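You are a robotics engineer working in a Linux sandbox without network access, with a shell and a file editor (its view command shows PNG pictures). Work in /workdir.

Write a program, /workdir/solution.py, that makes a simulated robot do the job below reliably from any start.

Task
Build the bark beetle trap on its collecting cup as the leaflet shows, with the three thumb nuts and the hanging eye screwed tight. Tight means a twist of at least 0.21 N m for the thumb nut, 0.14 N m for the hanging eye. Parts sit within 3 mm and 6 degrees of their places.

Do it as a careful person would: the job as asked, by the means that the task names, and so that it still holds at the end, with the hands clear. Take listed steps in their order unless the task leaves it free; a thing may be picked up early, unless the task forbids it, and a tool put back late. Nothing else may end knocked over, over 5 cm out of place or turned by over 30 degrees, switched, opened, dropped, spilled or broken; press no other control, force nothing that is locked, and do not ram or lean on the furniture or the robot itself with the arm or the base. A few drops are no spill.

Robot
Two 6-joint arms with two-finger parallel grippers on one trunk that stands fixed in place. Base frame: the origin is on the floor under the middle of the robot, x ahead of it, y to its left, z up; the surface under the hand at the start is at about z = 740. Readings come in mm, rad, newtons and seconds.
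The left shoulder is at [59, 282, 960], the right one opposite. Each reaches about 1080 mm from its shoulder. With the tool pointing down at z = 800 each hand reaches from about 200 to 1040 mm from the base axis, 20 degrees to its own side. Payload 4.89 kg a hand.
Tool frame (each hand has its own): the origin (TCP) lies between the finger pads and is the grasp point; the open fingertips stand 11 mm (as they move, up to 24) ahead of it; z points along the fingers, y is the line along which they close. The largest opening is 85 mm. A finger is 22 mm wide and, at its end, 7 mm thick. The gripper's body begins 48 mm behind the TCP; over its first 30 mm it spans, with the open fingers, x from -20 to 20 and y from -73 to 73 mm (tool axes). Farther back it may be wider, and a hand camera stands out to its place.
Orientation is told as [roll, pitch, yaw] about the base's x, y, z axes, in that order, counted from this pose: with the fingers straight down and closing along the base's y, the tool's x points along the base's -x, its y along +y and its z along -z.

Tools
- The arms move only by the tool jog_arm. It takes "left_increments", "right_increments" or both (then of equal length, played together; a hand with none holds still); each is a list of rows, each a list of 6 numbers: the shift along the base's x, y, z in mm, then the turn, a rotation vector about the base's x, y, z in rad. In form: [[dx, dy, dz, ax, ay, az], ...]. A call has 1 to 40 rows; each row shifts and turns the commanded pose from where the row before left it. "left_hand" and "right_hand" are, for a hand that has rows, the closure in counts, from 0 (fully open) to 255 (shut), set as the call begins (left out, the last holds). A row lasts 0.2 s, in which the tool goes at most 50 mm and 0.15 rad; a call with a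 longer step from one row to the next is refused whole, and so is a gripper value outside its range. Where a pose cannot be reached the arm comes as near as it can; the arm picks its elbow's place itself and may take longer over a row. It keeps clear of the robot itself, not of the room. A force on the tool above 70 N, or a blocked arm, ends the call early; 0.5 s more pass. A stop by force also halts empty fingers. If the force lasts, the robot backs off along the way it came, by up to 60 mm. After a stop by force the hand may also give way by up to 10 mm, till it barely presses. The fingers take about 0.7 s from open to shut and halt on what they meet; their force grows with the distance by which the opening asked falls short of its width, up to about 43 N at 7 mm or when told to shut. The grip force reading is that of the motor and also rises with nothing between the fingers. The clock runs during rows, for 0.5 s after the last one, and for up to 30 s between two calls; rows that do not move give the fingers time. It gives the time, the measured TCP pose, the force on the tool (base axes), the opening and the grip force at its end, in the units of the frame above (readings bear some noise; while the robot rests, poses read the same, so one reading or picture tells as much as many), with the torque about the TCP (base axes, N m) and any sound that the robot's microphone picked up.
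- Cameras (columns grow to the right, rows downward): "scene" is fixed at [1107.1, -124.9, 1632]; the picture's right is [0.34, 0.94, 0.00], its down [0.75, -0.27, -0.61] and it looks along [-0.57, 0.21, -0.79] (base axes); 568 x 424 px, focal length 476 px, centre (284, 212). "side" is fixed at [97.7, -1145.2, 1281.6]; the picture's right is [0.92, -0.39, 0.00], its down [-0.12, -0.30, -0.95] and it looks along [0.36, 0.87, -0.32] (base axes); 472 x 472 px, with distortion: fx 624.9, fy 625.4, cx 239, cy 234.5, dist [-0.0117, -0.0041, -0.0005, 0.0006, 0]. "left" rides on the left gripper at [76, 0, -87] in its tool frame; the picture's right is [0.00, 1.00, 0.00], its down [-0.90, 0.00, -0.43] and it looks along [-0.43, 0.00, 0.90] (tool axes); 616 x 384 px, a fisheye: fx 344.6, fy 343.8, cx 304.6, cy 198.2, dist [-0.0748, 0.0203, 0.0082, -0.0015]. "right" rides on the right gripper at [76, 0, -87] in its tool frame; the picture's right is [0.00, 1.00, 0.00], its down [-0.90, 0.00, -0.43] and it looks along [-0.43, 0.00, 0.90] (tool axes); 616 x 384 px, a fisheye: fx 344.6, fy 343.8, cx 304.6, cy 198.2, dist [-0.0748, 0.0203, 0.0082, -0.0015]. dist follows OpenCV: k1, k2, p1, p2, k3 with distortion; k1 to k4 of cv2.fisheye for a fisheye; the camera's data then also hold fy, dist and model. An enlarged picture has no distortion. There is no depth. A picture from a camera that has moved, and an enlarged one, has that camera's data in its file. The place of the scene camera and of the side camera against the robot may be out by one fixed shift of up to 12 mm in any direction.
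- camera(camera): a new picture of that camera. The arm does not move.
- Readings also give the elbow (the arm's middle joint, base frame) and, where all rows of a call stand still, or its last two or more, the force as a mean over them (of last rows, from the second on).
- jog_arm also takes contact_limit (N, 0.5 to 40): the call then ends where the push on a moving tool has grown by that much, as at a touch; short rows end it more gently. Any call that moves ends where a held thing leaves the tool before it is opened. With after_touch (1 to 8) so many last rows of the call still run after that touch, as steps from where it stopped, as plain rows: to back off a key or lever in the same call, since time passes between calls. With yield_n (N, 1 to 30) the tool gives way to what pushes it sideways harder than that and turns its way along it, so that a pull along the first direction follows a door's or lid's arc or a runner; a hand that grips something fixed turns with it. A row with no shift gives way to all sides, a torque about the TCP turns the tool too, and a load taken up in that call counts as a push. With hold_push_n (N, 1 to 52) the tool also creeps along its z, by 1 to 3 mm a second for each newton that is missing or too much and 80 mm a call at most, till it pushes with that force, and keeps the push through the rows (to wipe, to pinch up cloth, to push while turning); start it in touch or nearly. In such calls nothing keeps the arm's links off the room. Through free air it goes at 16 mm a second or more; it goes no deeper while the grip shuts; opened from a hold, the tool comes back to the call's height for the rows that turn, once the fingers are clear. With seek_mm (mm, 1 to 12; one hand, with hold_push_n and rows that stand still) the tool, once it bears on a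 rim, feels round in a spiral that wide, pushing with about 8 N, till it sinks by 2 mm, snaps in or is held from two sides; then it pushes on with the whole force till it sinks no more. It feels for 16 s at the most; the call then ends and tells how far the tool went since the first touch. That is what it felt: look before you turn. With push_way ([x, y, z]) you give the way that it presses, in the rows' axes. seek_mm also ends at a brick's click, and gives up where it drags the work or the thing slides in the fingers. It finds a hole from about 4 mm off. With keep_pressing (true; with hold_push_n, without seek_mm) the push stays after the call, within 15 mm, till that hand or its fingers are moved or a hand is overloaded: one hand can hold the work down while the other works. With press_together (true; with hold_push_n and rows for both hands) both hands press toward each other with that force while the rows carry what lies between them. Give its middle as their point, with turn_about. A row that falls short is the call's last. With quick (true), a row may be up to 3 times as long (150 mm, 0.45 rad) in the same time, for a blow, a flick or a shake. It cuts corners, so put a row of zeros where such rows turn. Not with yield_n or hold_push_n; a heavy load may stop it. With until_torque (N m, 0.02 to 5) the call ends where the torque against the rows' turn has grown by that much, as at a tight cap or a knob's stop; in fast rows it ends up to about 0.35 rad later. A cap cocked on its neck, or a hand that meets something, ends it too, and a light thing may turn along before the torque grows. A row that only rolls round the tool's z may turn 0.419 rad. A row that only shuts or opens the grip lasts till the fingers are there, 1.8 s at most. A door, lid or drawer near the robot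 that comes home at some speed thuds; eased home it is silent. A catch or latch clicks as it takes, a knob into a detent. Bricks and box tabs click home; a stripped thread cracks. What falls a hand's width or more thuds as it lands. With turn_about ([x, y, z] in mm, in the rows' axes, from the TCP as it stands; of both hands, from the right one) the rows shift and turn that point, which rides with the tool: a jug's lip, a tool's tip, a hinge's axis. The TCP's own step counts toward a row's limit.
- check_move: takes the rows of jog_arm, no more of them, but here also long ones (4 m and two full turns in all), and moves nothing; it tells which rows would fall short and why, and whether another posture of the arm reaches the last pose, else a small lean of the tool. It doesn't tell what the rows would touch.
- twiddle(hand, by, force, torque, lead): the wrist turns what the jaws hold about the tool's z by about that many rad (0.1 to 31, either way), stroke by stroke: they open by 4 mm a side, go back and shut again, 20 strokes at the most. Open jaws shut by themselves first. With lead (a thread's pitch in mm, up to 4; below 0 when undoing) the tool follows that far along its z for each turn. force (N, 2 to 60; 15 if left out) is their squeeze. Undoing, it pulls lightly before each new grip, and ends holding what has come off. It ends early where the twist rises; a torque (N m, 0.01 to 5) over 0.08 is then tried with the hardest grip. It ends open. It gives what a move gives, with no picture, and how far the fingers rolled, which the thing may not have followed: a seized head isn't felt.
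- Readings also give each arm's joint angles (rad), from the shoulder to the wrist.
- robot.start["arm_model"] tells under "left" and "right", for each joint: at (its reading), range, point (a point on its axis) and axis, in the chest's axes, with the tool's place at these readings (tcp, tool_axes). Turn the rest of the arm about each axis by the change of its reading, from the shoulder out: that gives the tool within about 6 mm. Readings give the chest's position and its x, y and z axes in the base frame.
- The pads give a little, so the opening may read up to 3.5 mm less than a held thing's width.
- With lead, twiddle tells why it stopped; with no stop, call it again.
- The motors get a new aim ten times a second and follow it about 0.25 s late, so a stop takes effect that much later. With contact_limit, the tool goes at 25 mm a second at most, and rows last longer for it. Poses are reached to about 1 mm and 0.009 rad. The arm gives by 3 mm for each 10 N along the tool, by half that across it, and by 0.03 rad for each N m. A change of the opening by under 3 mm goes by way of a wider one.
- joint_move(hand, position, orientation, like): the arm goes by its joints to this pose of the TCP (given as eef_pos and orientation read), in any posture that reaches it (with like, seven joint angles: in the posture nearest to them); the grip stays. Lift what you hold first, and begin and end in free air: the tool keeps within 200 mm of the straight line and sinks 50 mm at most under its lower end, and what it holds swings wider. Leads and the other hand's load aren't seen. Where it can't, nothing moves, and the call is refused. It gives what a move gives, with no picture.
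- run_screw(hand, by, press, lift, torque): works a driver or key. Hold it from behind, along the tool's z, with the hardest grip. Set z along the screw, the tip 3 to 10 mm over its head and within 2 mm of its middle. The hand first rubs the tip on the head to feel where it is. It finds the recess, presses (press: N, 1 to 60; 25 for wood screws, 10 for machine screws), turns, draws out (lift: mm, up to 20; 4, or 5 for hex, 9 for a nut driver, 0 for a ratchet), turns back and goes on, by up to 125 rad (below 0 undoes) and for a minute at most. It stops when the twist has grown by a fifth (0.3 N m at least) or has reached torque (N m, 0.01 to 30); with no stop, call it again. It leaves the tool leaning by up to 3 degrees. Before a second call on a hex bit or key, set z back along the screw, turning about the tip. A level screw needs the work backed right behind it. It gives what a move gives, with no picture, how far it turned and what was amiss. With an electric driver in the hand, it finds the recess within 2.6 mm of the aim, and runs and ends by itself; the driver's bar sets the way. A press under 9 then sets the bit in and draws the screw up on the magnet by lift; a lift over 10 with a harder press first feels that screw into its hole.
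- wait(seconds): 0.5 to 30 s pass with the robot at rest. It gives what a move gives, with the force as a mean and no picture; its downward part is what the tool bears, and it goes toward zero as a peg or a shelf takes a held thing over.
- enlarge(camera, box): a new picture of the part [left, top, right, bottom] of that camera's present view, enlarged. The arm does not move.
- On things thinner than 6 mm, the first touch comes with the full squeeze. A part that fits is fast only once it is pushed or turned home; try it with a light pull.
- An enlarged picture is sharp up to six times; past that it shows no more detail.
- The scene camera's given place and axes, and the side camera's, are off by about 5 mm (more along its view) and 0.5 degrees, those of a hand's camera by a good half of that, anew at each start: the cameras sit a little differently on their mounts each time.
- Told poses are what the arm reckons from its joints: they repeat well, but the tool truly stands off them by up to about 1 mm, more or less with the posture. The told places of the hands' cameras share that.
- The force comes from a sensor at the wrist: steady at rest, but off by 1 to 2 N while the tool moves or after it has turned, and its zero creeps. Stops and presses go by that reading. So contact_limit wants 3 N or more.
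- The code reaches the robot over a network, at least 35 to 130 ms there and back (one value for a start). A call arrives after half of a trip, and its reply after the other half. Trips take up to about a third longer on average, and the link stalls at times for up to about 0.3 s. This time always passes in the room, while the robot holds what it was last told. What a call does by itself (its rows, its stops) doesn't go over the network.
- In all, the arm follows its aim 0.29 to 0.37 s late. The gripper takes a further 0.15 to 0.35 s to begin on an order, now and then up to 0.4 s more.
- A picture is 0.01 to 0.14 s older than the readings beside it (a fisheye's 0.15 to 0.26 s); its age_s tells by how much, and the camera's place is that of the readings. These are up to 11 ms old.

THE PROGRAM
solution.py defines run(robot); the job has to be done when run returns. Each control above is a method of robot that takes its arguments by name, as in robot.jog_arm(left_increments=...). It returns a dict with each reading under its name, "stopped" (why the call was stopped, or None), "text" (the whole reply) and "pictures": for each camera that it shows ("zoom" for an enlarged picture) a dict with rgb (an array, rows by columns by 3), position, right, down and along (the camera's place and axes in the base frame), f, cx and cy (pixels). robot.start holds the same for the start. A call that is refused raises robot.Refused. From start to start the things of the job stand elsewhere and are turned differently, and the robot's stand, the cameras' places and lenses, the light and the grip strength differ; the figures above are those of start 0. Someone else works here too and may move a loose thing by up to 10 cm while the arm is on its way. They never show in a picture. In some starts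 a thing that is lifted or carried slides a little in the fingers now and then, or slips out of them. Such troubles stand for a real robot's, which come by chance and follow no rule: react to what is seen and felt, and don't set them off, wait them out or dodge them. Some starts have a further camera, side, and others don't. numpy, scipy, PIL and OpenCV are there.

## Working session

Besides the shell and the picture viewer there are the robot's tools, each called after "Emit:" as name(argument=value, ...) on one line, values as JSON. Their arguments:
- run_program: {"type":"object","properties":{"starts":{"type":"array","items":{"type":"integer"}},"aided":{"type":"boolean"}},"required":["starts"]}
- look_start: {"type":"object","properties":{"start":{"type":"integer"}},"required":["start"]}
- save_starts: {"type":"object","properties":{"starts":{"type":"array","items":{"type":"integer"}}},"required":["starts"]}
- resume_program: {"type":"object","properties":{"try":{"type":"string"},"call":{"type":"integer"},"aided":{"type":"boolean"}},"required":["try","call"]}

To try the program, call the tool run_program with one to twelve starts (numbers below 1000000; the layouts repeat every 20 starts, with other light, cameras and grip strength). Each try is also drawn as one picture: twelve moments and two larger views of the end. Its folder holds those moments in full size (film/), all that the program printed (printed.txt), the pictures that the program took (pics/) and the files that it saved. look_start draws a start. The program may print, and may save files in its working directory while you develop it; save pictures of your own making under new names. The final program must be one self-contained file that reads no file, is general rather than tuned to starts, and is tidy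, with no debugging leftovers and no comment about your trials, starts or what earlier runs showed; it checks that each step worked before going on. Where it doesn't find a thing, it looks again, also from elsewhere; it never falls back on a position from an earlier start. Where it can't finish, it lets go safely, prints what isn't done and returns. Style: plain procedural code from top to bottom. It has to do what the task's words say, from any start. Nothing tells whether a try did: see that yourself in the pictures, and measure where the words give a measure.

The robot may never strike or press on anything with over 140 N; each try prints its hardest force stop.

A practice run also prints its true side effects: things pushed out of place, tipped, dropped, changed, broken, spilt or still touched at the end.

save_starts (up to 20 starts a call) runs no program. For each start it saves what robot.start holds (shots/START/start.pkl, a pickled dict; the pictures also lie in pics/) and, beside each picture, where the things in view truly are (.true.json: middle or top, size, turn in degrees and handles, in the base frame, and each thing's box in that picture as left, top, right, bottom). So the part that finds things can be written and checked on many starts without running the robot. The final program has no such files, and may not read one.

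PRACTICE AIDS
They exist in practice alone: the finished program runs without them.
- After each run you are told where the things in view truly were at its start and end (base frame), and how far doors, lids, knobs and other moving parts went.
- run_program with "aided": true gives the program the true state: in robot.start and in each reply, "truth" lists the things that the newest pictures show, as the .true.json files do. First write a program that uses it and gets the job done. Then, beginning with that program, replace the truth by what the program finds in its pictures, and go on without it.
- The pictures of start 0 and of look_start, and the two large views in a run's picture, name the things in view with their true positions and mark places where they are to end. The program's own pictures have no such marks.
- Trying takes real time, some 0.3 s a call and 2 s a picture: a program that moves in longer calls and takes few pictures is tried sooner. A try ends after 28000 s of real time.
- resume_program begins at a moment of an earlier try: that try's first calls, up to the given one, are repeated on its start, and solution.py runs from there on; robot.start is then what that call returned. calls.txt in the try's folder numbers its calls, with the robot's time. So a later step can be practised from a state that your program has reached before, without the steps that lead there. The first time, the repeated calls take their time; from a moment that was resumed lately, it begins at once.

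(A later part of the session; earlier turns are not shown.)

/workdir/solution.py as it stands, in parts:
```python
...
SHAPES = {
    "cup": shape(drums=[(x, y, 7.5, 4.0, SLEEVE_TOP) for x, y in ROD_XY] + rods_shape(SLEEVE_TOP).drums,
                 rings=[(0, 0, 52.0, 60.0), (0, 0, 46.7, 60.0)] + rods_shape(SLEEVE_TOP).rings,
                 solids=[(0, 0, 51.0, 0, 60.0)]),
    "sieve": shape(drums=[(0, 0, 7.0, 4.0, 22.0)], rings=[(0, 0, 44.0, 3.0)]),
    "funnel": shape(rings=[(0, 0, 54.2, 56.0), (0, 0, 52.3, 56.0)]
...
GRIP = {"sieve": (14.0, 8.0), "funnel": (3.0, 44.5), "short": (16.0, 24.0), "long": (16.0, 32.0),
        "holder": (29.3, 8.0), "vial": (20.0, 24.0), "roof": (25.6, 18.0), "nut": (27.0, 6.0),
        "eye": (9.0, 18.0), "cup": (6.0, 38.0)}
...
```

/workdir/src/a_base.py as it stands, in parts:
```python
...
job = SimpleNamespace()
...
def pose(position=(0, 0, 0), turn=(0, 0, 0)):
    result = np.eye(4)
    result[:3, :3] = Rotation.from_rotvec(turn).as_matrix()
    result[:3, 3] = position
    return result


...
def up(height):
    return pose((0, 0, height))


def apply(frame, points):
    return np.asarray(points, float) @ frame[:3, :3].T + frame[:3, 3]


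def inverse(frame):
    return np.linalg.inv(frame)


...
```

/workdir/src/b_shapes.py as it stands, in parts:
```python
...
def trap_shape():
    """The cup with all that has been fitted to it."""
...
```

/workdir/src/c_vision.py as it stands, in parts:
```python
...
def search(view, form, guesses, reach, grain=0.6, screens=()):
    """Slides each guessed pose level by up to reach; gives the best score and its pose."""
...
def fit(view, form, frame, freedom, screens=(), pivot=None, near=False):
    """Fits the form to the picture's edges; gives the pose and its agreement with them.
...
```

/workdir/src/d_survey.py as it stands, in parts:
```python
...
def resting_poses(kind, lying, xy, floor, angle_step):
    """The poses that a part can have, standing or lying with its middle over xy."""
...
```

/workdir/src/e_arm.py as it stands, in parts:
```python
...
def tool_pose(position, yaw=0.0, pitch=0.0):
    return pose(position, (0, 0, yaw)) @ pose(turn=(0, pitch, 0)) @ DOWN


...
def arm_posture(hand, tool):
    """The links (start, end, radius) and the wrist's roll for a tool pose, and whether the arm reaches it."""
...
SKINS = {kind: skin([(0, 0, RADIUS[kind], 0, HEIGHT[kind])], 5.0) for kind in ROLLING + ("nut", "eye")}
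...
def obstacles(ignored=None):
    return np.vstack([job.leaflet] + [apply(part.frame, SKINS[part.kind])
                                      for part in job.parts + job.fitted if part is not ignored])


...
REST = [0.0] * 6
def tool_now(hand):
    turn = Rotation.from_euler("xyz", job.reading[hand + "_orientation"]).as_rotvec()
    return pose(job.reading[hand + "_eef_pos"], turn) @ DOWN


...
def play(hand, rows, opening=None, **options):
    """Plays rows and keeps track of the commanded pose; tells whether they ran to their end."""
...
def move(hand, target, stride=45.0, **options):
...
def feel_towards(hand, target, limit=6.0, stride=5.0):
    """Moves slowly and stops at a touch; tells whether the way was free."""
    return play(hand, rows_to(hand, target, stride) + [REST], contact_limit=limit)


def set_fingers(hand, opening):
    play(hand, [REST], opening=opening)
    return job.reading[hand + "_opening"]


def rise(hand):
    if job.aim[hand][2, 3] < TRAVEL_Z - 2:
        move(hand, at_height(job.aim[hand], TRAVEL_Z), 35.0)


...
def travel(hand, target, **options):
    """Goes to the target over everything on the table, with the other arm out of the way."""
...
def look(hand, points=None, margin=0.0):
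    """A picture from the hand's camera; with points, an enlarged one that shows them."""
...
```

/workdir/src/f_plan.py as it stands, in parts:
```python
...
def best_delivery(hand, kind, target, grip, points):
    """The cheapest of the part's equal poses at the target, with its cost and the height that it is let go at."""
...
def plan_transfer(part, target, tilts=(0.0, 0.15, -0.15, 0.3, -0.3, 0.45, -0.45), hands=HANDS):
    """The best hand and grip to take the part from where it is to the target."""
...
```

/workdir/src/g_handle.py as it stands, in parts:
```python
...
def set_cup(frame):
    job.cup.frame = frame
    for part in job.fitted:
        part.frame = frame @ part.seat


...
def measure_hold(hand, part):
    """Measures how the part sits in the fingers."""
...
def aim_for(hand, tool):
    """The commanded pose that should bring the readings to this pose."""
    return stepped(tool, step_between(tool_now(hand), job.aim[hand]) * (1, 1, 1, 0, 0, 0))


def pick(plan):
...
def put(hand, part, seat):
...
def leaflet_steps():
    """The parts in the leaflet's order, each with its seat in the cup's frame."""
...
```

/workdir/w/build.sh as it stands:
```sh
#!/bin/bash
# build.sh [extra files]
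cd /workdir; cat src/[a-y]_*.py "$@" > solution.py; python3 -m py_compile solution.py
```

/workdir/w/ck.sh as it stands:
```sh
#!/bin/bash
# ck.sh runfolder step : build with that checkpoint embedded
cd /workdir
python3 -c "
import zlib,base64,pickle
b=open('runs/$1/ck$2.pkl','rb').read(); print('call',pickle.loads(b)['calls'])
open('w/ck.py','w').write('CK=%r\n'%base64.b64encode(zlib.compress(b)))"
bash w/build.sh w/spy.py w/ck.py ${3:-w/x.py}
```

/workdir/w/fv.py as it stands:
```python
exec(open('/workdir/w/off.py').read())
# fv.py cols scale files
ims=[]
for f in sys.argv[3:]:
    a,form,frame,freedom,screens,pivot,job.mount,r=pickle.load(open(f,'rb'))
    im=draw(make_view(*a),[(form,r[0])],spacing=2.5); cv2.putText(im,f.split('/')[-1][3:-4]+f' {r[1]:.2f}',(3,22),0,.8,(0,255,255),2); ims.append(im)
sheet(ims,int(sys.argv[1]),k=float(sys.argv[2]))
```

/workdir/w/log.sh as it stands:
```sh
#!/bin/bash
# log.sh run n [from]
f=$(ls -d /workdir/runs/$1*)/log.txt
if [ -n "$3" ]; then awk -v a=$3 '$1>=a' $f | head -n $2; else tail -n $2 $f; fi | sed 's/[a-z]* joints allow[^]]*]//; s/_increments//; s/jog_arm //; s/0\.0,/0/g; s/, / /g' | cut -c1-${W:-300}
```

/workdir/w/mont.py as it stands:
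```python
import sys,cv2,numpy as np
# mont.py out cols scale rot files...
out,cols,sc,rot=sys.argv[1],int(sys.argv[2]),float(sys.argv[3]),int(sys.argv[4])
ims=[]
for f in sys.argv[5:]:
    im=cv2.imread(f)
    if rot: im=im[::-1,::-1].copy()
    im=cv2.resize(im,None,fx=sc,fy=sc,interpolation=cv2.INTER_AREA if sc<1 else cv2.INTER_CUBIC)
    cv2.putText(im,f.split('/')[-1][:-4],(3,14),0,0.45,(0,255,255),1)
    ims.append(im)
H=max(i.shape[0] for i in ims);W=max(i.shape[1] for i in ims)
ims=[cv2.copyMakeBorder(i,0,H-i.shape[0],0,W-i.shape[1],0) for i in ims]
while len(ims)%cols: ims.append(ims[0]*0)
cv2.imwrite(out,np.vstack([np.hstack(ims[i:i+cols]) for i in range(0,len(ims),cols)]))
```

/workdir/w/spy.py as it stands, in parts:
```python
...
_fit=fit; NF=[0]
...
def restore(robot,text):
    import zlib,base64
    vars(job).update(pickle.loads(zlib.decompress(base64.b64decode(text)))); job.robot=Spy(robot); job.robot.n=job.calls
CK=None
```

```bash
cd /workdir && grep -v "y-angle\|checkpoint\|off \[" runs/017_start0/printed.txt | sed 's/np.float64//g; s/  */ /g; s/fit[0-9]*_[0-9]*_//' | grep -v "locate\|opening" | head -n 72 | cut -c1-100; grep -A9 ^funnel runs/017_start0/printed.txt | grep "y-angle\|opening"; w/log.sh 017 400 | grep -v enlarge | sed 's/.*\] [0-9.]* //' | sort | uniq -c | sort -rn | head; python3 w/fv.py 5 0.6 runs/017_start0/fit{365,366_073,385,386,387}*.pkl
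```

```text
funnel [(1.78), (1.83), (1.8)] left [629.04 309.55 772. ] tilt 0.0 grip [23.5 48.18] [-0.9 0.44]
 measure_hold 0.76 [-0.01 0.47 0.27 6.89 -8.55 33.8 ]
 measure_rods 0.70 [-0.4 0.37 0.15 1.1 1.57 -0.16]
 measure_rods 0.72 [-0.01 -0.03 0.02 -0. -0. -0.36]
 down True [ 0.14 -0.17 1.76 0.18 -1.08 0.38] [0.0, 0.1, -0.4]
 put 0.73 [ 0.11 -0.05 -1.85 -3.23 -0.2 -1.8 ]
short [(2.85), (2.85), (3.85), (2.85), (2.85), (2.85)] right [696.18 -39.01 760. ] tilt 0.0 grip [0.
 measure_hold 0.92 [-0.32 -0.16 0.69 -0.11 1.43 -0.24]
 measure_rods 0.50 [ 0.7 -0.39 -0.03 0.26 -1.02 -0.08]
 measure_rods 0.88 [-0.08 0.07 0.01 -0. -0. 0.19]
 down True [-0.22 -0.08 72.95 -1.31 3.05 1.99] [0.4, 0.8, -0.4]
 put 0.86 [-0.1 -0.23 -0.02 -0.51 -2.7 -0. ]
short [(2.85), (3.85), (2.85), (2.85), (2.85)] right [ 383.75 -209.49 760. ] tilt 0.0 grip [0. 0.] [
 measure_hold 0.90 [-0.23 -0.16 1.01 2. 1.45 0.1 ]
 measure_rods 0.56 [ 0.01 0.03 -0.33 -0.17 0.28 -2.98]
 measure_rods 0.85 [-0.17 -0.2 -0. 0. -0. 0.63]
 down True [ 0.4 0.07 72.61 -3.56 -2.19 3.43] [0.3, -0.4, -0.1]
 put 0.87 [ 0.22 -0.02 0.06 -0.01 -1.69 -0. ]
short [(2.85), (3.85), (2.85), (2.85)] right [ 372.02 -268.27 760. ] tilt 0.0 grip [0. 0.] [-1. 0.]
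 measure_hold 0.90 [-0.3 -0.26 0.73 6.12 2.67 -0.2 ]
 measure_rods 0.65 [ 0.41 0.53 -0.18 0.14 -0.7 3.08]
 measure_rods 0.87 [ 0.03 -0.13 0.02 -0. 0. 0.21]
 down True [-0.24 -0.14 73.78 2.43 -2.67 -3.2 ] [-0.1, 0.5, -0.2]
 put 0.87 [-0.32 0.27 0.22 0.11 -0.94 -0. ]
funnel [(1.67), (1.64)] left [455.77 488.24 772. ] tilt 0.0 grip [20.08 49.7 ] [-0.93 0.37]
 measure_hold 0.77 [ -0.16 0.67 0.14 6.59 -10.77 47.83]
 measure_rods 0.68 [-0.53 0.33 -0.21 1.26 -1.19 -0.7 ]
 measure_rods 0.63 [ 0.04 0.03 0.03 -0. 0. 1.63]
 down True [ 0.08 -0.59 18.08 3.81 -0.35 -3.51] [0.1, 0.5, -0.4]
 put 0.73 [ 0.01 0.11 -0.63 -4.27 1.44 -5.35]
short [(1.97), (2.96), (1.97)] right [ 532.96 -341.25 760. ] tilt 0.0 grip [0. 0.] [-1. 0.]
 measure_hold 0.85 [-0.52 -0.26 0.44 -1.09 1.48 -0.49]
 measure_rods 0.54 [ 0.64 0.15 -0.25 1.75 -1.01 -4.09]
 measure_rods 0.83 [ 0.44 0.34 0.02 -0. 0. 0.78]
 down True [ 0.07 -0.51 30.34 0.6 3.05 3.47] [0.1, 0.6, -0.1]
 put 0.88 [-1.06 -0.32 -0.46 -3.27 1.78 0. ]
short [(1.97), (2.97)] right [ 698.75 -219.2 760. ] tilt 0.0 grip [0. 0.] [-1. 0.]
 measure_hold 0.91 [-0.17 -0.17 0.33 8.93 -0.22 -0.08]
 measure_rods 0.58 [ 0.08 -0.8 -0.42 -1.56 -0.5 -1.16]
 measure_rods 0.84 [ 0.01 0.05 -0. 0. 0. -0.07]
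 down True [ 0.02 -0.1 29.85 -3.55 -0.05 3.16] [0.0, 1.1, 0.5]
 put 0.88 [-0.27 0.07 0.08 -2.63 2.95 0. ]
short [(2.96)] right [717.5 90.72 760. ] tilt 0.15 grip [3.72 0. ] [-0.99 0. ]
 measure_hold 0.96 [-0.1 -0.2 0.18 8.44 -2.08 2.53]
 measure_rods 0.58 [ 0.2 0.13 -0. -1.19 -1.16 -0.66]
 measure_rods 0.86 [ 0.06 -0.62 0.01 -0. 0.01 0.82]
 down True [-0.66 -0.16 28.59 -3.77 4.61 -1.26] [0.1, 0.6, 0.2]
 put 0.87 [-0.47 -0.73 0.59 -4.31 0.98 -0. ]
funnel [(0.82)] left [431.25 273.27 772. ] tilt 0.0 grip [43.36 31.51] [ 0.59 -0.81]
 measure_hold 0.78 [-0.26 -0.11 -0.16 2.32 0.08 20.33]
 measure_rods 0.60 [-0.77 0.87 0.02 1.88 0.82 1.91]
 measure_rods 0.61 [-0.02 -0.01 0.01 -0. 0. 0.72]
 down True [ 0.26 -0.07 1.27 -1.66 2.95 2.22] [0.2, 0.1, -0.1]
 put 0.73 [-0.37 -0.03 -0.2 -0.86 2.11 -0.05]
holder [(0.88)] right [461.79 -90.54 755. ] tilt 0.0 grip [0. 0.] [-1. 0.]
 measure_hold 0.75 [-0.1 -0.22 0.02 0.97 -0.07 0.27]
 measure_rods 0.48 [ 0.55 -0.51 -0.16 0.54 -1.2 0.48]
 measure_rods 0.37 [-0.06 0.19 -0.02 -0. 0. -2.28]
 down True [ 0.42 0.06 1.17 -2.81 0.49 -2.8 ] [0.7, -0.1, 0.4]
 put 0.68 [ 0.31 0.14 -0.11 -3.14 3.17 -2.74]
vial [(1.4)] right [ 440.75 -345. 760. ] tilt 0.0 grip [0. 0.] [-1. 0.]
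 measure_hold 0.82 [-0.66 -0.02 1.61 3.82 0.42 -0.08]
 measure_rods 0.53 [-0.04 -0.22 -0.02 -0.29 1.73 -1.52]
 measure_rods 0.59 [-0.06 0.07 0.01 -0. 0. 4.65]
 down True [-0.27 -0.29 1.21 -0.4 -0.39 -0.13] [0.4, -0.2, 1.0]
 put 0.77 [ -1.07 -0.4 3.44 14.27 -13.29 -0.03]
long [(1.53), (0.94), (0.94)] right [649.78 -40.18 769. ] tilt 0.0 grip [0. 0.] [-1. 0.]
 measure_hold 0.90 [-0.09 -0.29 0.44 1.23 1.24 0.05]
 measure_rods 0.53 [-0.14 0.16 0.01 -0.5 0.47 -6.03]
 measure_rods 0.85 [ 0.06 0.23 0. -0.02 -0. 0.52]
 down True [ 0.17 -0.75 1.33 -3.6 -2.39 -1.51] [0.8, -0.4, -1.2]
 put 0.90 [ 0.16 -0.49 -0.5 -2.99 0.26 -0. ]
  opening 5.2
  y-angle 65.87337207188025
  opening 4.0
  y-angle 70.79446115111203
  opening 4.8
  y-angle 157.27355182732353
    244 
```

View /workdir/w/a.png

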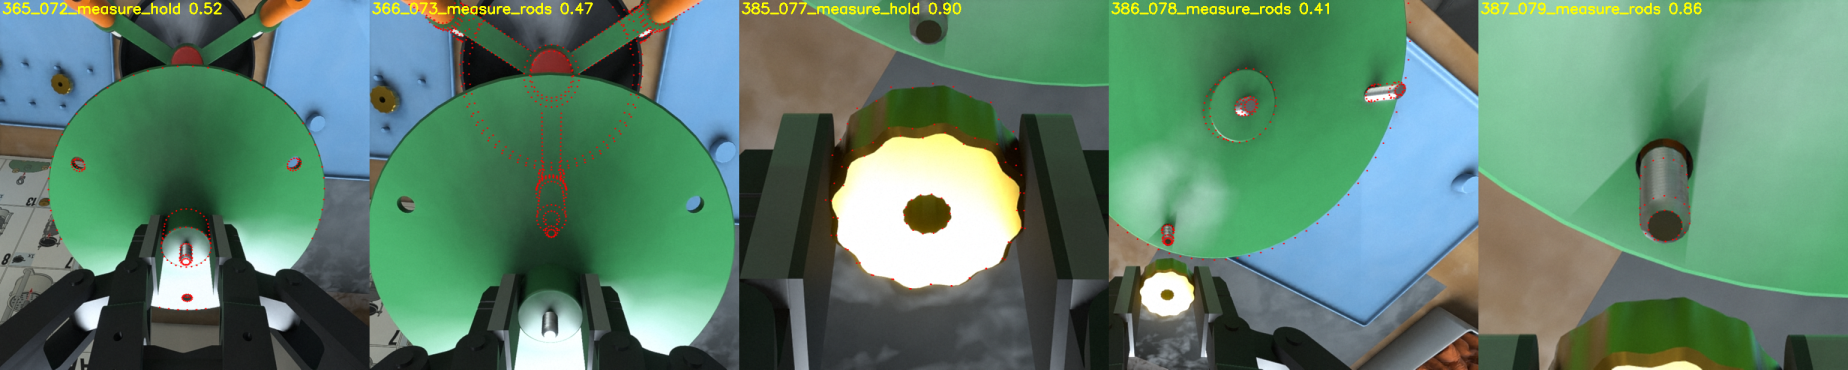

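```bash
cd /workdir && cat > w/y.py <<'E'
def run(robot):
    restore(robot,CK); R=job.robot
    hand=job.held.hand; part=job.held.part
    print(part.hold[:3,3], job.reading['text'])
    def st(s): print(s,'nut z',(inverse(job.cup.frame)@tool_now(hand)@part.hold)[:3,3],'roll',round(arm_posture(hand,tool_now(hand)).roll,2),job.reading[hand+'_ft_force'],job.reading[hand+'_moment'],job.reading[hand+'_opening'],job.reading['stopped'])
    st('start')
    feel_towards(hand,up(-12)@job.aim[hand],4.0,1.0); st('touch')
    for i in range(3):
        job.reading=R.jog_arm(**{hand+'_increments':[[0,0,0,0,0,-.2]]*4},hold_push_n=5); st('turn')
    look(hand,[tool_now(hand)[:3,3]-(0,0,25)],30)
    for i in range(5):
        job.reading=R.twiddle(hand=hand,by=31,lead=1.0,torque=0.32); st('twiddle'); print(job.reading['text'][:300].split('time')[0], [k for k in job.reading if not k.startswith(('left','right'))])
        look(hand,[tool_now(hand)[:3,3]-(0,0,25)],30)
        if job.reading['stopped']: break
E
bash w/ck.sh 017_start0 100 w/y.py
```

```text
call 389
```

Emit:
resume_program(try="017_start0", call=389)

```text
start 0: the program crashed; ended at 942 s after 8 calls; force stops 0; side effects: trap nut2 is still touched; picture: runs/018_start0/film.png
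truly, at the start (base frame, mm): collecting cup middle [593.0, 102.0, 868.0], turned -85.0 degrees; trap funnel middle [469.0, 496.0, 772.0], turned -59.0 degrees; trap funnel middle [434.0, 286.0, 772.0], turned -1.0 degrees; trap funnel middle [642.0, 316.0, 772.0], turned -59.0 degrees; short spacer middle [373.0, -271.0, 760.0], turned -12.0 degrees; short spacer middle [533.0, -344.0, 760.0], turned -145.0 degrees; short spacer middle [700.0, -222.0, 760.0], turned 40.0 degrees; short spacer middle [718.0, 90.0, 760.0], turned -171.0 degrees; short spacer middle [385.0, -212.0, 760.0], turned -143.0 degrees; short spacer middle [697.0, -42.0, 760.0], turned 12.0 degrees; long spacer middle [650.0, -125.0, 769.0], turned 139.0 degrees; long spacer middle [471.0, 138.0, 765.0], turned -16.0 degrees; long spacer middle [651.0, -43.0, 769.0], turned 111.0 degrees; drain sieve middle [457.0, -243.0, 756.0], turned -90.0 degrees; lure holder middle [480.0, -93.0, 755.0], turned -90.0 degrees; lure vial middle [442.0, -347.0, 760.0], turned -11.0 degrees
truly, at the end (base frame, mm): collecting cup middle [594.0, 102.0, 868.0], turned -85.0 degrees; trap funnel middle [591.0, 102.0, 850.0], turned -85.0 degrees; trap funnel middle [571.0, 111.0, 894.0], turned 35.0 degrees; trap funnel middle [591.0, 102.0, 806.0], turned -85.0 degrees; short spacer middle [549.0, 38.0, 854.0], turned 5.0 degrees; short spacer middle [647.0, 107.0, 898.0], turned -113.0 degrees; short spacer middle [538.0, 159.0, 898.0], turned 62.0 degrees; short spacer middle [548.0, 37.0, 898.0], turned -154.0 degrees; short spacer middle [539.0, 159.0, 854.0], turned -130.0 degrees; short spacer middle [647.0, 107.0, 854.0], turned 19.0 degrees; long spacer middle [538.0, 159.0, 950.0], turned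 178.0 degrees; long spacer middle [549.0, 38.0, 950.0], turned 5.0 degrees; long spacer middle [648.0, 106.0, 951.0], turned 100.0 degrees; drain sieve middle [579.0, 102.0, 759.0], turned -42.0 degrees; lure holder middle [596.0, 103.0, 933.0], turned -85.0 degrees; lure vial middle [577.0, 101.0, 946.0], turned 39.0 degrees
[-0.08 -0.24 30.73] time: 817.2
left_eef_pos: [469.3, 498.4, 1100.4]
left_orientation: [0.0, 0.002, 0.005]
left_ft_force: [-0.2, 0.0, -0.2]
left_moment: [0.0, -0.03, 0.0]
left_opening: 37.6
left_grasp_force: 0.0
left_joint angles: [-0.517, -0.227, 0.0, 1.878, 1.651, 1.573, -0.511]
left_elbow: [-20.0, 367.0, 1374.0]
right_eef_pos: [646.5, 106.7, 1030.1]
right_orientation: [0.0, -0.007, 0.518]
right_ft_force: [-0.4, 0.6, -0.8]
right_moment: [-0.1, -0.06, 0.01]
right_opening: 27.6
right_grasp_force: 43.0
right_joint angles: [0.562, 0.731, 0.0, 0.853, 1.59, 1.573, 0.044]
right_elbow: [296.1, -263.0, 1276.9]
right joints allow a turn about the tool's z of: [2.967, -2.967]
chest position: [-0.0, -0.0, 960.0]
chest axes: [[1.0, 0.0, 0.0], [0.0, 1.0, 0.0], [0.0, 0.0, 1.0]]
start nut z [ 70.17  -0.31 260.12] roll 0.04 [-0.4, 0.6, -0.8] [-0.1, -0.06, 0.01] 27.6 None
touch nut z [ 70.26  -0.17 248.92] roll 0.04 [0.4, -0.5, -1.1] [0.08, 0.06, -0.01] 27.6 None
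turn nut z [ 70.17  -0.42 245.52] roll 0.84 [2.4, -1.4, 4.6] [0.13, 0.03, -0.02] 27.6 None
turn nut z [ 69.97  -0.21 245.42] roll 1.64 [1.7, -3.0, 3.4] [0.46, -0.14, -0.06] 27.6 None
turn nut z [ 70.06  -0.03 245.31] roll 2.44 [1.2, -3.5, 3.5] [0.64, -0.25, -0.08] 27.6 None
twiddle nut z [ 70.26   0.17 243.52] roll 2.62 [-0.7, -3.9, -0.6] [0.73, -0.19, -0.12] 41.6 None
 ['stopped', 'text', 'time', 'chest position', 'chest axes', 'fingers rolled', 'strokes', 'pictures']
Traceback (most recent call last):
  File "solution.py", line 1103, in run
    job.reading=R.twiddle(hand=hand,by=31,lead=1.0,torque=0.32); st('twiddle'); print(job.reading['text'][:300].split('time')[0], [k for k in job.reading if not k.startswith(('left','right'))])
                ~~~~~~~~~^^^^^^^^^^^^^^^^^^^^^^^^^^^^^^^^^^^^^^
  File "solution.py", line 1063, in call
    o=getattr(s.r,name)(**k)
Refused: the controller broke the call off; the robot may have moved
```

```bash
cd /workdir; W=600 w/log.sh 018 10; cat runs/018_start0/calls.txt | tail -n 5; ls runs/018_start0/pics; python3 w/mont.py w/a.png 2 0.6 0 runs/018_start0/pics/*zoom.png
```

```text
390 {'right': (16 [0 0 -12.0 0 0 0.0]) 'contact_limit': 4.0} -> 821.3 [646.6 106.9 1018.9] [0 -0.007 0.519] [0.4 -0.5 -1.1] [0.08 0.06 -0.01] 27.6 
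391 {'right': (4 [0 0 0 0 0 -0.8]) 'hold_push_n': 5} -> 822.9 [646.7 106.9 1015.5] [0 -0.007 -0.279] [2.4 -1.4 4.6] [0.13 0.03 -0.02] 27.6 
392 {'right': (4 [0 0 0 0 0 -0.8]) 'hold_push_n': 5} -> 824.4 [646.8 107.1 1015.4] [0 -0.005 -1.08] [1.7 -3.0 3.4] [0.46 -0.14 -0.06] 27.6 
393 {'right': (4 [0 0 0 0 0 -0.8]) 'hold_push_n': 5} -> 826.0 [647.0 107.1 1015.3] [0.002 -0.004 -1.88] [1.2 -3.5 3.5] [0.64 -0.25 -0.08] 27.6 
394 enlarge {'camera': 'right' 'box': [232 170 380 319]} -> 
395 twiddle {'hand': 'right' 'by': 31 'lead': 1.0 'torque': 0.32} -> 892.7 [647.4 106.8 1013.5] [-0.011 0.007 -2.061] [-0.7 -3.9 -0.6] [0.73 -0.19 -0.12] 41.6 fingers rolled: 15.882 strokes: 6
396 enlarge {'camera': 'right' 'box': [233 171 381 319]} -> 
392 824.4 s jog_arm
393 826.0 s jog_arm
394 826.1 s enlarge
395 892.7 s twiddle
396 892.8 s enlarge
444_zoom.json
444_zoom.png
447_zoom.json
447_zoom.png
```

View /workdir/w/a.png

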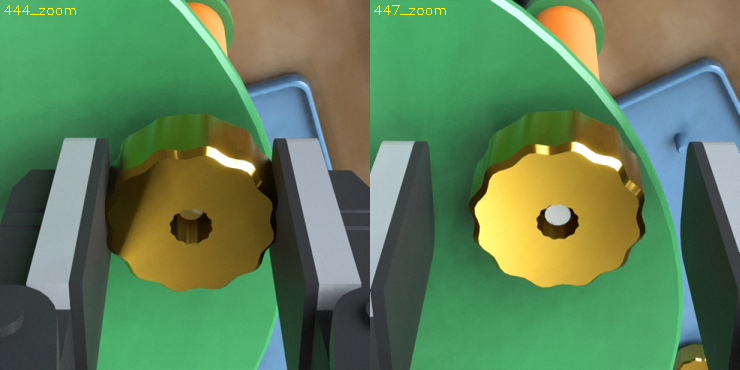

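```bash
cd /workdir && cat > w/y.py <<'E'
def run(robot):
    restore(robot,CK); R=job.robot
    hand=job.held.hand; part=job.held.part
    def roll(): return job.reading[hand+'_joint angles'][-1]
    def st(s): print(s,round(job.reading['time']),'z',(inverse(job.cup.frame)@tool_now(hand)@part.hold)[2,3].round(1),'roll',round(roll(),2),job.reading[hand+'_ft_force'],job.reading[hand+'_moment'][2],job.reading[hand+'_opening'],job.reading['stopped'])
    def turn(a,step,**k):
        n=int(abs(a)/step)+1
        return play(hand,[[0,0,0,*(job.aim[hand][:3,2]*a/n)]]*n,**k)
    def see():
        f=tool_now(hand)@part.hold
        f=_fit(look(hand,[f[:3,3]+(0,0,8)],25),CLOSE_SHAPES['nut'],f,(1,1,2,.01,.01,.2)); print('   seen',(inverse(job.cup.frame)@f[0])[:3,3],round(f[1],2))
    feel_towards(hand,up(-16)@job.aim[hand],4.0,1.0); st('touch')
    for i in range(12):
        free=turn(2.7-roll(),.25,until_torque=0.1,hold_push_n=3); st('fwd')
        set_fingers(hand,38); st('open'); see()
        turn((-2.7 if free else -2)-roll(),.41); st('back')
        set_fingers(hand,0)
        if not free: break
    for i in range(14):
        turn(.1,.05); st('step')
    set_fingers(hand,38); st('open'); see()
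E
bash w/ck.sh 017_start0 100 w/y.py
```

```text
call 389
```

Emit:
resume_program(try="017_start0", call=389)

```text
start 0: the program ran to its end; ended at 890 s after 37 calls; force stops 0; side effects: trap roof is still touched; picture: runs/019_start0/film.png
truly, at the start (base frame, mm): collecting cup middle [593.0, 102.0, 868.0], turned -85.0 degrees; trap funnel middle [469.0, 496.0, 772.0], turned -59.0 degrees; trap funnel middle [434.0, 286.0, 772.0], turned -1.0 degrees; trap funnel middle [642.0, 316.0, 772.0], turned -59.0 degrees; short spacer middle [373.0, -271.0, 760.0], turned -12.0 degrees; short spacer middle [533.0, -344.0, 760.0], turned -145.0 degrees; short spacer middle [700.0, -222.0, 760.0], turned 40.0 degrees; short spacer middle [718.0, 90.0, 760.0], turned -171.0 degrees; short spacer middle [385.0, -212.0, 760.0], turned -143.0 degrees; short spacer middle [697.0, -42.0, 760.0], turned 12.0 degrees; long spacer middle [650.0, -125.0, 769.0], turned 139.0 degrees; long spacer middle [471.0, 138.0, 765.0], turned -16.0 degrees; long spacer middle [651.0, -43.0, 769.0], turned 111.0 degrees; drain sieve middle [457.0, -243.0, 756.0], turned -90.0 degrees; lure holder middle [480.0, -93.0, 755.0], turned -90.0 degrees; lure vial middle [442.0, -347.0, 760.0], turned -11.0 degrees
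truly, at the end (base frame, mm): collecting cup middle [593.0, 102.0, 868.0], turned -85.0 degrees; trap funnel middle [590.0, 102.0, 850.0], turned -85.0 degrees; trap funnel middle [571.0, 111.0, 894.0], turned 35.0 degrees; trap funnel middle [590.0, 102.0, 806.0], turned -85.0 degrees; short spacer middle [548.0, 38.0, 854.0], turned 5.0 degrees; short spacer middle [647.0, 107.0, 898.0], turned -113.0 degrees; short spacer middle [538.0, 159.0, 898.0], turned 62.0 degrees; short spacer middle [548.0, 37.0, 898.0], turned -154.0 degrees; short spacer middle [538.0, 159.0, 854.0], turned -130.0 degrees; short spacer middle [647.0, 107.0, 854.0], turned 19.0 degrees; long spacer middle [538.0, 159.0, 951.0], turned 178.0 degrees; long spacer middle [548.0, 38.0, 951.0], turned 5.0 degrees; long spacer middle [648.0, 106.0, 951.0], turned 97.0 degrees; drain sieve middle [579.0, 102.0, 759.0], turned -43.0 degrees; lure holder middle [595.0, 102.0, 933.0], turned -85.0 degrees; trap roof middle [577.0, 101.0, 997.0], turned -85.0 degrees
touch 822 z 245.8 roll 0.04 [2.6, -0.1, 2.0] 0.0 27.6 None
fwd 825 z 245.3 roll 2.69 [0.0, -4.1, 3.1] -0.07 27.6 None
open 826 z 244.4 roll 2.69 [-1.2, -4.3, 0.0] -0.12 38.4 None
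   seen [ 70.33   0.68 245.26] 0.93
back 830 z 244.5 roll -2.7 [0.7, 1.2, -0.7] 0.06 38.4 None
fwd 837 z 243.5 roll 2.7 [-0.7, -4.4, 3.9] -0.09 28.1 None
open 839 z 243.5 roll 2.7 [-0.8, -4.0, -0.8] -0.11 37.6 None
   seen [ 70.18   0.43 244.25] 0.93
back 843 z 241.8 roll -2.71 [0.5, 2.0, -1.2] 0.07 38.0 None
fwd 850 z 240.9 roll 2.7 [-0.1, -6.9, 3.9] -0.08 28.1 None
open 852 z 240.9 roll 2.7 [-0.3, -3.6, -0.4] -0.11 38.0 None
   seen [ 70.12   0.22 243.3 ] 0.94
back 855 z 239.4 roll -2.7 [1.5, 1.5, 0.2] 0.07 38.0 None
fwd 862 z 238.5 roll 2.71 [3.0, -4.4, 1.3] -0.09 27.6 None
open 864 z 237.7 roll 2.7 [-0.7, -3.9, 1.1] -0.12 38.4 None
   seen [ 70.34   0.76 242.58] 0.93
back 868 z 237.0 roll -2.0 [1.1, 1.8, -0.4] 0.06 38.4 None
step 871 z 237.1 roll -1.9 [0.8, 2.3, 0.0] 0.08 27.6 None
step 872 z 237.1 roll -1.8 [0.8, 2.8, -0.8] 0.08 27.6 None
step 874 z 237.2 roll -1.71 [2.2, 2.0, 0.0] 0.32 27.6 None
step 875 z 237.2 roll -1.61 [1.8, -0.2, -0.8] 0.26 27.6 None
step 876 z 237.1 roll -1.5 [3.4, 1.4, -0.6] 0.06 27.6 None
step 878 z 237.1 roll -1.4 [2.6, 2.3, -0.2] 0.07 27.6 None
step 879 z 237.1 roll -1.3 [3.1, 1.9, -0.7] 0.06 27.6 None
step 881 z 237.1 roll -1.2 [2.4, 1.2, 0.2] 0.07 27.6 None
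step 882 z 237.0 roll -1.1 [2.1, 0.7, -1.4] 0.06 27.6 None
step 883 z 237.0 roll -0.99 [2.7, 1.0, -0.8] 0.05 27.6 None
step 885 z 237.1 roll -0.9 [3.8, 0.9, -1.0] 0.05 27.6 None
step 886 z 237.1 roll -0.8 [3.3, -0.5, -0.5] 0.06 27.2 None
step 888 z 237.0 roll -0.7 [2.6, 0.6, -0.5] 0.04 27.2 None
step 889 z 236.9 roll -0.6 [1.6, 0.8, 0.0] 0.04 27.2 None
open 890 z 238.3 roll -0.6 [2.4, 0.7, 2.4] 0.0 38.0 None
   seen [ 70.56  -0.16 242.4 ] 0.91
```

```bash
cd /workdir; head -n 22 runs/019_start0/printed.txt
```

```text
touch 822 z 245.8 roll 0.04 [2.6, -0.1, 2.0] 0.0 27.6 None
fwd 825 z 245.3 roll 2.69 [0.0, -4.1, 3.1] -0.07 27.6 None
open 826 z 244.4 roll 2.69 [-1.2, -4.3, 0.0] -0.12 38.4 None
   seen [ 70.33   0.68 245.26] 0.93
back 830 z 244.5 roll -2.7 [0.7, 1.2, -0.7] 0.06 38.4 None
fwd 837 z 243.5 roll 2.7 [-0.7, -4.4, 3.9] -0.09 28.1 None
open 839 z 243.5 roll 2.7 [-0.8, -4.0, -0.8] -0.11 37.6 None
   seen [ 70.18   0.43 244.25] 0.93
back 843 z 241.8 roll -2.71 [0.5, 2.0, -1.2] 0.07 38.0 None
fwd 850 z 240.9 roll 2.7 [-0.1, -6.9, 3.9] -0.08 28.1 None
open 852 z 240.9 roll 2.7 [-0.3, -3.6, -0.4] -0.11 38.0 None
   seen [ 70.12   0.22 243.3 ] 0.94
back 855 z 239.4 roll -2.7 [1.5, 1.5, 0.2] 0.07 38.0 None
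fwd 862 z 238.5 roll 2.71 [3.0, -4.4, 1.3] -0.09 27.6 None
open 864 z 237.7 roll 2.7 [-0.7, -3.9, 1.1] -0.12 38.4 None
   seen [ 70.34   0.76 242.58] 0.93
back 868 z 237.0 roll -2.0 [1.1, 1.8, -0.4] 0.06 38.4 None
step 871 z 237.1 roll -1.9 [0.8, 2.3, 0.0] 0.08 27.6 None
step 872 z 237.1 roll -1.8 [0.8, 2.8, -0.8] 0.08 27.6 None
step 874 z 237.2 roll -1.71 [2.2, 2.0, 0.0] 0.32 27.6 None
step 875 z 237.2 roll -1.61 [1.8, -0.2, -0.8] 0.26 27.6 None
step 876 z 237.1 roll -1.5 [3.4, 1.4, -0.6] 0.06 27.6 None
```

```bash
cd /workdir && ls -l --time-style=full-iso runs/01[2-9]*/calls.txt | awk '{print $7,$9}'; ls -l --time-style=full-iso runs/019_start0/pics/*.png runs/018_start0/pics/*.png runs/017_start0/ck*.pkl | awk '{print substr($7,1,8),$9}' | sort | tr '\n' ' '; w/log.sh 019 4 407; uptime
```

```text
00:00:00.000000000 runs/012_start0/calls.txt
00:00:00.000000000 runs/013_start0/calls.txt
00:00:00.000000000 runs/014_start0/calls.txt
00:00:00.000000000 runs/015_start0/calls.txt
00:00:00.000000000 runs/016_start0/calls.txt
00:00:00.000000000 runs/017_start0/calls.txt
00:00:00.000000000 runs/018_start0/calls.txt
00:00:00.000000000 runs/019_start0/calls.txt
00:00:00 runs/018_start0/pics/444_zoom.png 00:00:00 runs/018_start0/pics/447_zoom.png 00:00:00 runs/019_start0/pics/444_zoom.png 00:00:00 runs/019_start0/pics/449_zoom.png 00:00:00 runs/019_start0/pics/454_zoom.png 00:00:00 runs/019_start0/pics/460_zoom.png 00:00:00 runs/019_start0/pics/478_zoom.png 02:42:07 runs/017_start0/ck1.pkl 02:43:27 runs/017_start0/ck2.pkl 02:44:58 runs/017_start0/ck3.pkl 02:46:27 runs/017_start0/ck4.pkl 02:47:37 runs/017_start0/ck5.pkl 02:48:54 runs/017_start0/ck6.pkl 02:50:03 runs/017_start0/ck7.pkl 02:51:18 runs/017_start0/ck8.pkl 02:52:18 runs/017_start0/ck9.pkl 02:53:28 runs/017_start0/ck10.pkl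 02:54:41 runs/017_start0/ck11.pkl 02:56:08 runs/017_start0/ck12.pkl 02:56:56 runs/017_start0/ck13.pkl 02:58:16 runs/017_start0/ck14.pkl 02:59:40 runs/017_start0/ck15.pkl 03:00:47 runs/017_start0/ck16.pkl 03:01:28 runs/017_start0/ck100.pkl 407 {'right': (1 [0 0 0 0 0 0.0]) 'right_hand': 141} -> 864.3 [646.5 107.2 1007.7] [0.002 0.007 -2.138] [-0.7 -3.9 1.1] [0.73 -0.21 -0.12] 38.4 
408 enlarge {'camera': 'right' 'box': [243 186 370 313]} -> 
409 {'right': (12 [0 0 0 -0.03 -0.02 4.7])} -> 867.7 [646.4 107.1 1007.0] [-0.01 0.003 2.558] [1.1 1.8 -0.4] [-0.36 0.2 0.06] 38.4 
410 {'right': (1 [0 0 0 0 0 0.0]) 'right_hand': 255} -> 869.3 [646.6 107.3 1007.1] [-0.01 0.003 2.56] [1.8 3.4 -0.6] [-0.46 0.13 0.07] 27.6 
 03:54:44 up  2:12,  0 users,  load average: 0.00, 0.00, 0.00
```

```bash
cd /workdir && w/log.sh 019 7 411; w/log.sh 019 1 406; python3 w/mont.py w/a.png 3 0.7 0 runs/019_start0/pics/{444,460,478}_zoom.png; ls runs/019_start0 runs/019_start0/film
```

```text
411 {'right': (3 [0 0 0 0 0 -0.1])} -> 870.7 [646.7 107.4 1007.1] [-0.01 0.003 2.461] [0.8 2.3 0.0] [-0.42 0.15 0.08] 27.6 
412 {'right': (3 [0 0 0 0 0 -0.1])} -> 872.1 [646.7 107.5 1007.1] [-0.01 0.004 2.361] [0.8 2.8 -0.8] [-0.49 0.15 0.08] 27.6 
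413 {'right': (3 [0 0 0 0 0 -0.1])} -> 873.5 [646.9 107.3 1007.2] [-0.005 0 2.267] [2.2 2.0 0.0] [-0.4 0.31 0.32] 27.6 
414 {'right': (3 [0 0 0 0 0 -0.1])} -> 875.1 [646.8 106.8 1007.2] [-0.005 0 2.168] [1.8 -0.2 -0.8] [-0.46 0.22 0.26] 27.6 
415 {'right': (3 [0 0 0 0 0 -0.1])} -> 876.4 [647.0 107.1 1007.1] [-0.007 0 2.063] [3.4 1.4 -0.6] [-0.25 0.24 0.06] 27.6 
416 {'right': (3 [0 0 0 0 0 -0.1])} -> 877.8 [647.0 107.1 1007.1] [-0.007 0 1.958] [2.6 2.3 -0.2] [-0.42 0.25 0.07] 27.6 
417 {'right': (3 [0 0 0 0 0 -0.1])} -> 879.2 [646.9 107.1 1007.1] [-0.007 0 1.862] [3.1 1.9 -0.7] [-0.36 0.22 0.06] 27.6 
406 {'right': (22 [0 0 0 0.01 0.03 -5.4]) 'until_torque': 0.1 'hold_push_n': 3} -> 862.4 [646.6 106.9 1008.5] [0.002 0.007 -2.145] [3.0 -4.4 1.3] [0.66 -0.14 -0.09] 27.6 
runs/019_start0:
calls.txt
film
film.png
log.txt
pics
printed.txt
solution.py

runs/019_start0/film:
00_816s.png
01_816s.png
02_816s.png
03_862s.png
04_862s.png
05_862s.png
06_862s.png
07_862s.png
08_862s.png
09_890s.png
10_890s.png
11_890s.png
```

View /workdir/runs/019_start0/film.png

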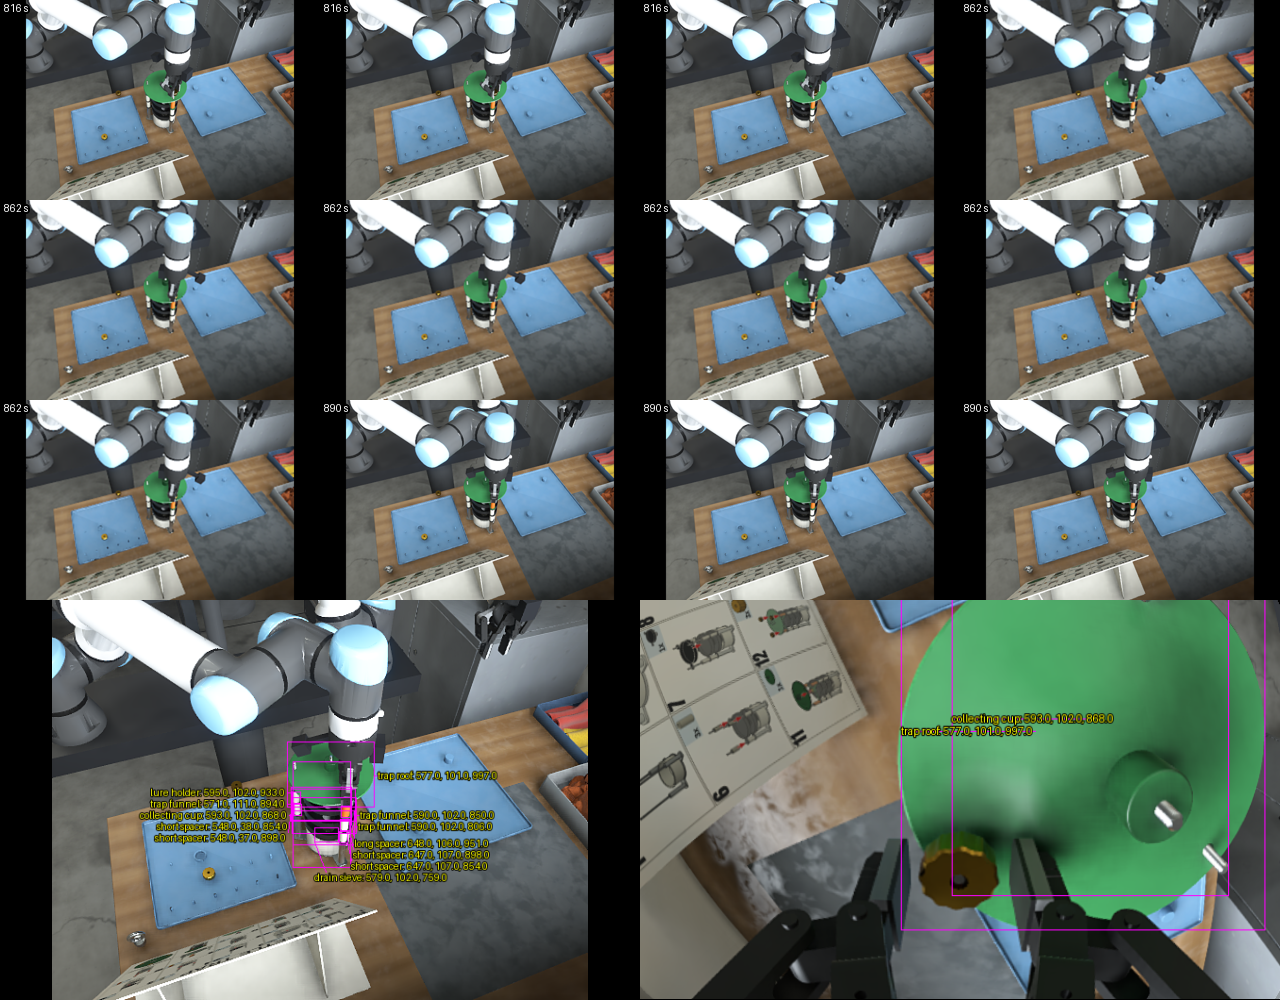

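```bash
cd /workdir && cat > w/y.py <<'E'
def screw(hand,part,top):
    kind=part.kind; width=GRIP[kind][0]; wide=40 if kind=='nut' else 52
    def roll(): return job.reading[hand+'_joint angles'][-1]
    def st(s): print(s,round(job.reading['time'],1),'z',(inverse(job.cup.frame)@tool_now(hand)@part.hold)[2,3].round(1),'roll',round(roll(),2),job.reading[hand+'_ft_force'],job.reading[hand+'_moment'][2],job.reading[hand+'_opening'],job.reading['stopped'] or '')
    def turn(a,step,pre=[],**k):
        n=int(abs(a)/step)+1
        return play(hand,pre+[[0,0,0,*(job.aim[hand][:3,2]*a/n)]]*n,**k)
    def see():
        f=tool_now(hand)@part.hold
        f=fit(look(hand,[f[:3,3]+(0,0,8)],30),CLOSE_SHAPES[kind],f,(1,1,2,.01,.01,.2)); print('   seen',(inverse(job.cup.frame)@f[0])[:3,3],round(f[1],2),time.strftime('%X'))
    feel_towards(hand,up(-18)@job.aim[hand],4.0,1.5); st('touch')
    turn(2.75-roll(),.3,until_torque=0.1); st('fwd')
    stroke=5.5 if kind=='nut' else np.pi
    for i in range(20):
        turn(-stroke,.4,[REST,[0,0,-stroke/6.28,0,0,0]],opening=wide); st('back')
        if i%3==0: see()
        turn(stroke,.25,[REST],opening=width-3,until_torque=0.1); st('fwd')
        if job.reading['stopped']: break
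    if roll()>1: turn(-np.pi,.4,[REST],opening=wide)
    else: set_fingers(hand,wide)
    st('open'); see(); m0=job.reading[hand+'_moment'][2]
    set_fingers(hand,0); st('shut')
    for i in range(10):
        turn(.04,.05); st('step')
        if job.reading[hand+'_moment'][2]-m0>top: break
    set_fingers(hand,wide); st('open'); see()
    rise(hand)
    view=look(hand,apply(job.cup.frame,SKINS['cup']),5)
    f,q=fit(view,trap_shape(),job.cup.frame,(1,1,.3,.002,.002,.1),pivot=job.cup.frame@pose(part.seat[:3,3])); set_cup(f)
def run(robot):
    restore(robot,CK); print(time.strftime('%X'))
    GRIP['nut']=(28,7.5)
    screw(job.held.hand,job.held.part,.3)
    eye=[p for p in job.parts if p.kind=='eye'][0]; eye.frame=pose((683,-338,740))
    for (kind,seat),top in zip(leaflet_steps()[17:],(.5,1,.6)):
      try:
        if kind=='eye':
            travel('right',tool_pose((683,-338,860)),opening=85); v=look('right',[(683,-338,760)],40)
            eye.frame=search(v,SHAPES['eye'],resting_poses('eye',False,(683,-338),740,.1),12)[1]
        plan=min([plan_transfer(p,job.cup.frame@seat,(0,)) for p in job.parts if p.kind==kind],key=lambda p:p.cost)
        pick(plan); job.stack_top=seat[2,3]+2; hand,part=plan.hand,plan.part
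        if kind=='nut': put(hand,part,seat)
        else:
            cost,frame,h=best_delivery(hand,kind,job.cup.frame@seat,inverse(part.hold),obstacles()); part.seat=inverse(job.cup.frame)@frame
            t=lambda z: job.cup.frame@up(z)@part.seat@inverse(part.hold)
            travel(hand,t(22)@pose((-16,0,0))); measure_hold(hand,part)
            v=look(hand,[frame[:3,3]],25); roof=job.fitted[-1]
            f,q=fit(v,SHAPES['roof'],roof.frame,(2,2,.5,.002,.002,1e-4),[(SHAPES['eye'],tool_now(hand)@part.hold)]); set_cup(f@inverse(roof.seat))
            move(hand,aim_for(hand,t(14)))
        screw(hand,part,top)
      except Exception: traceback.print_exc(); rise('right')
E
bash w/ck.sh 017_start0 100 w/y.py
```

```text
call 389
```

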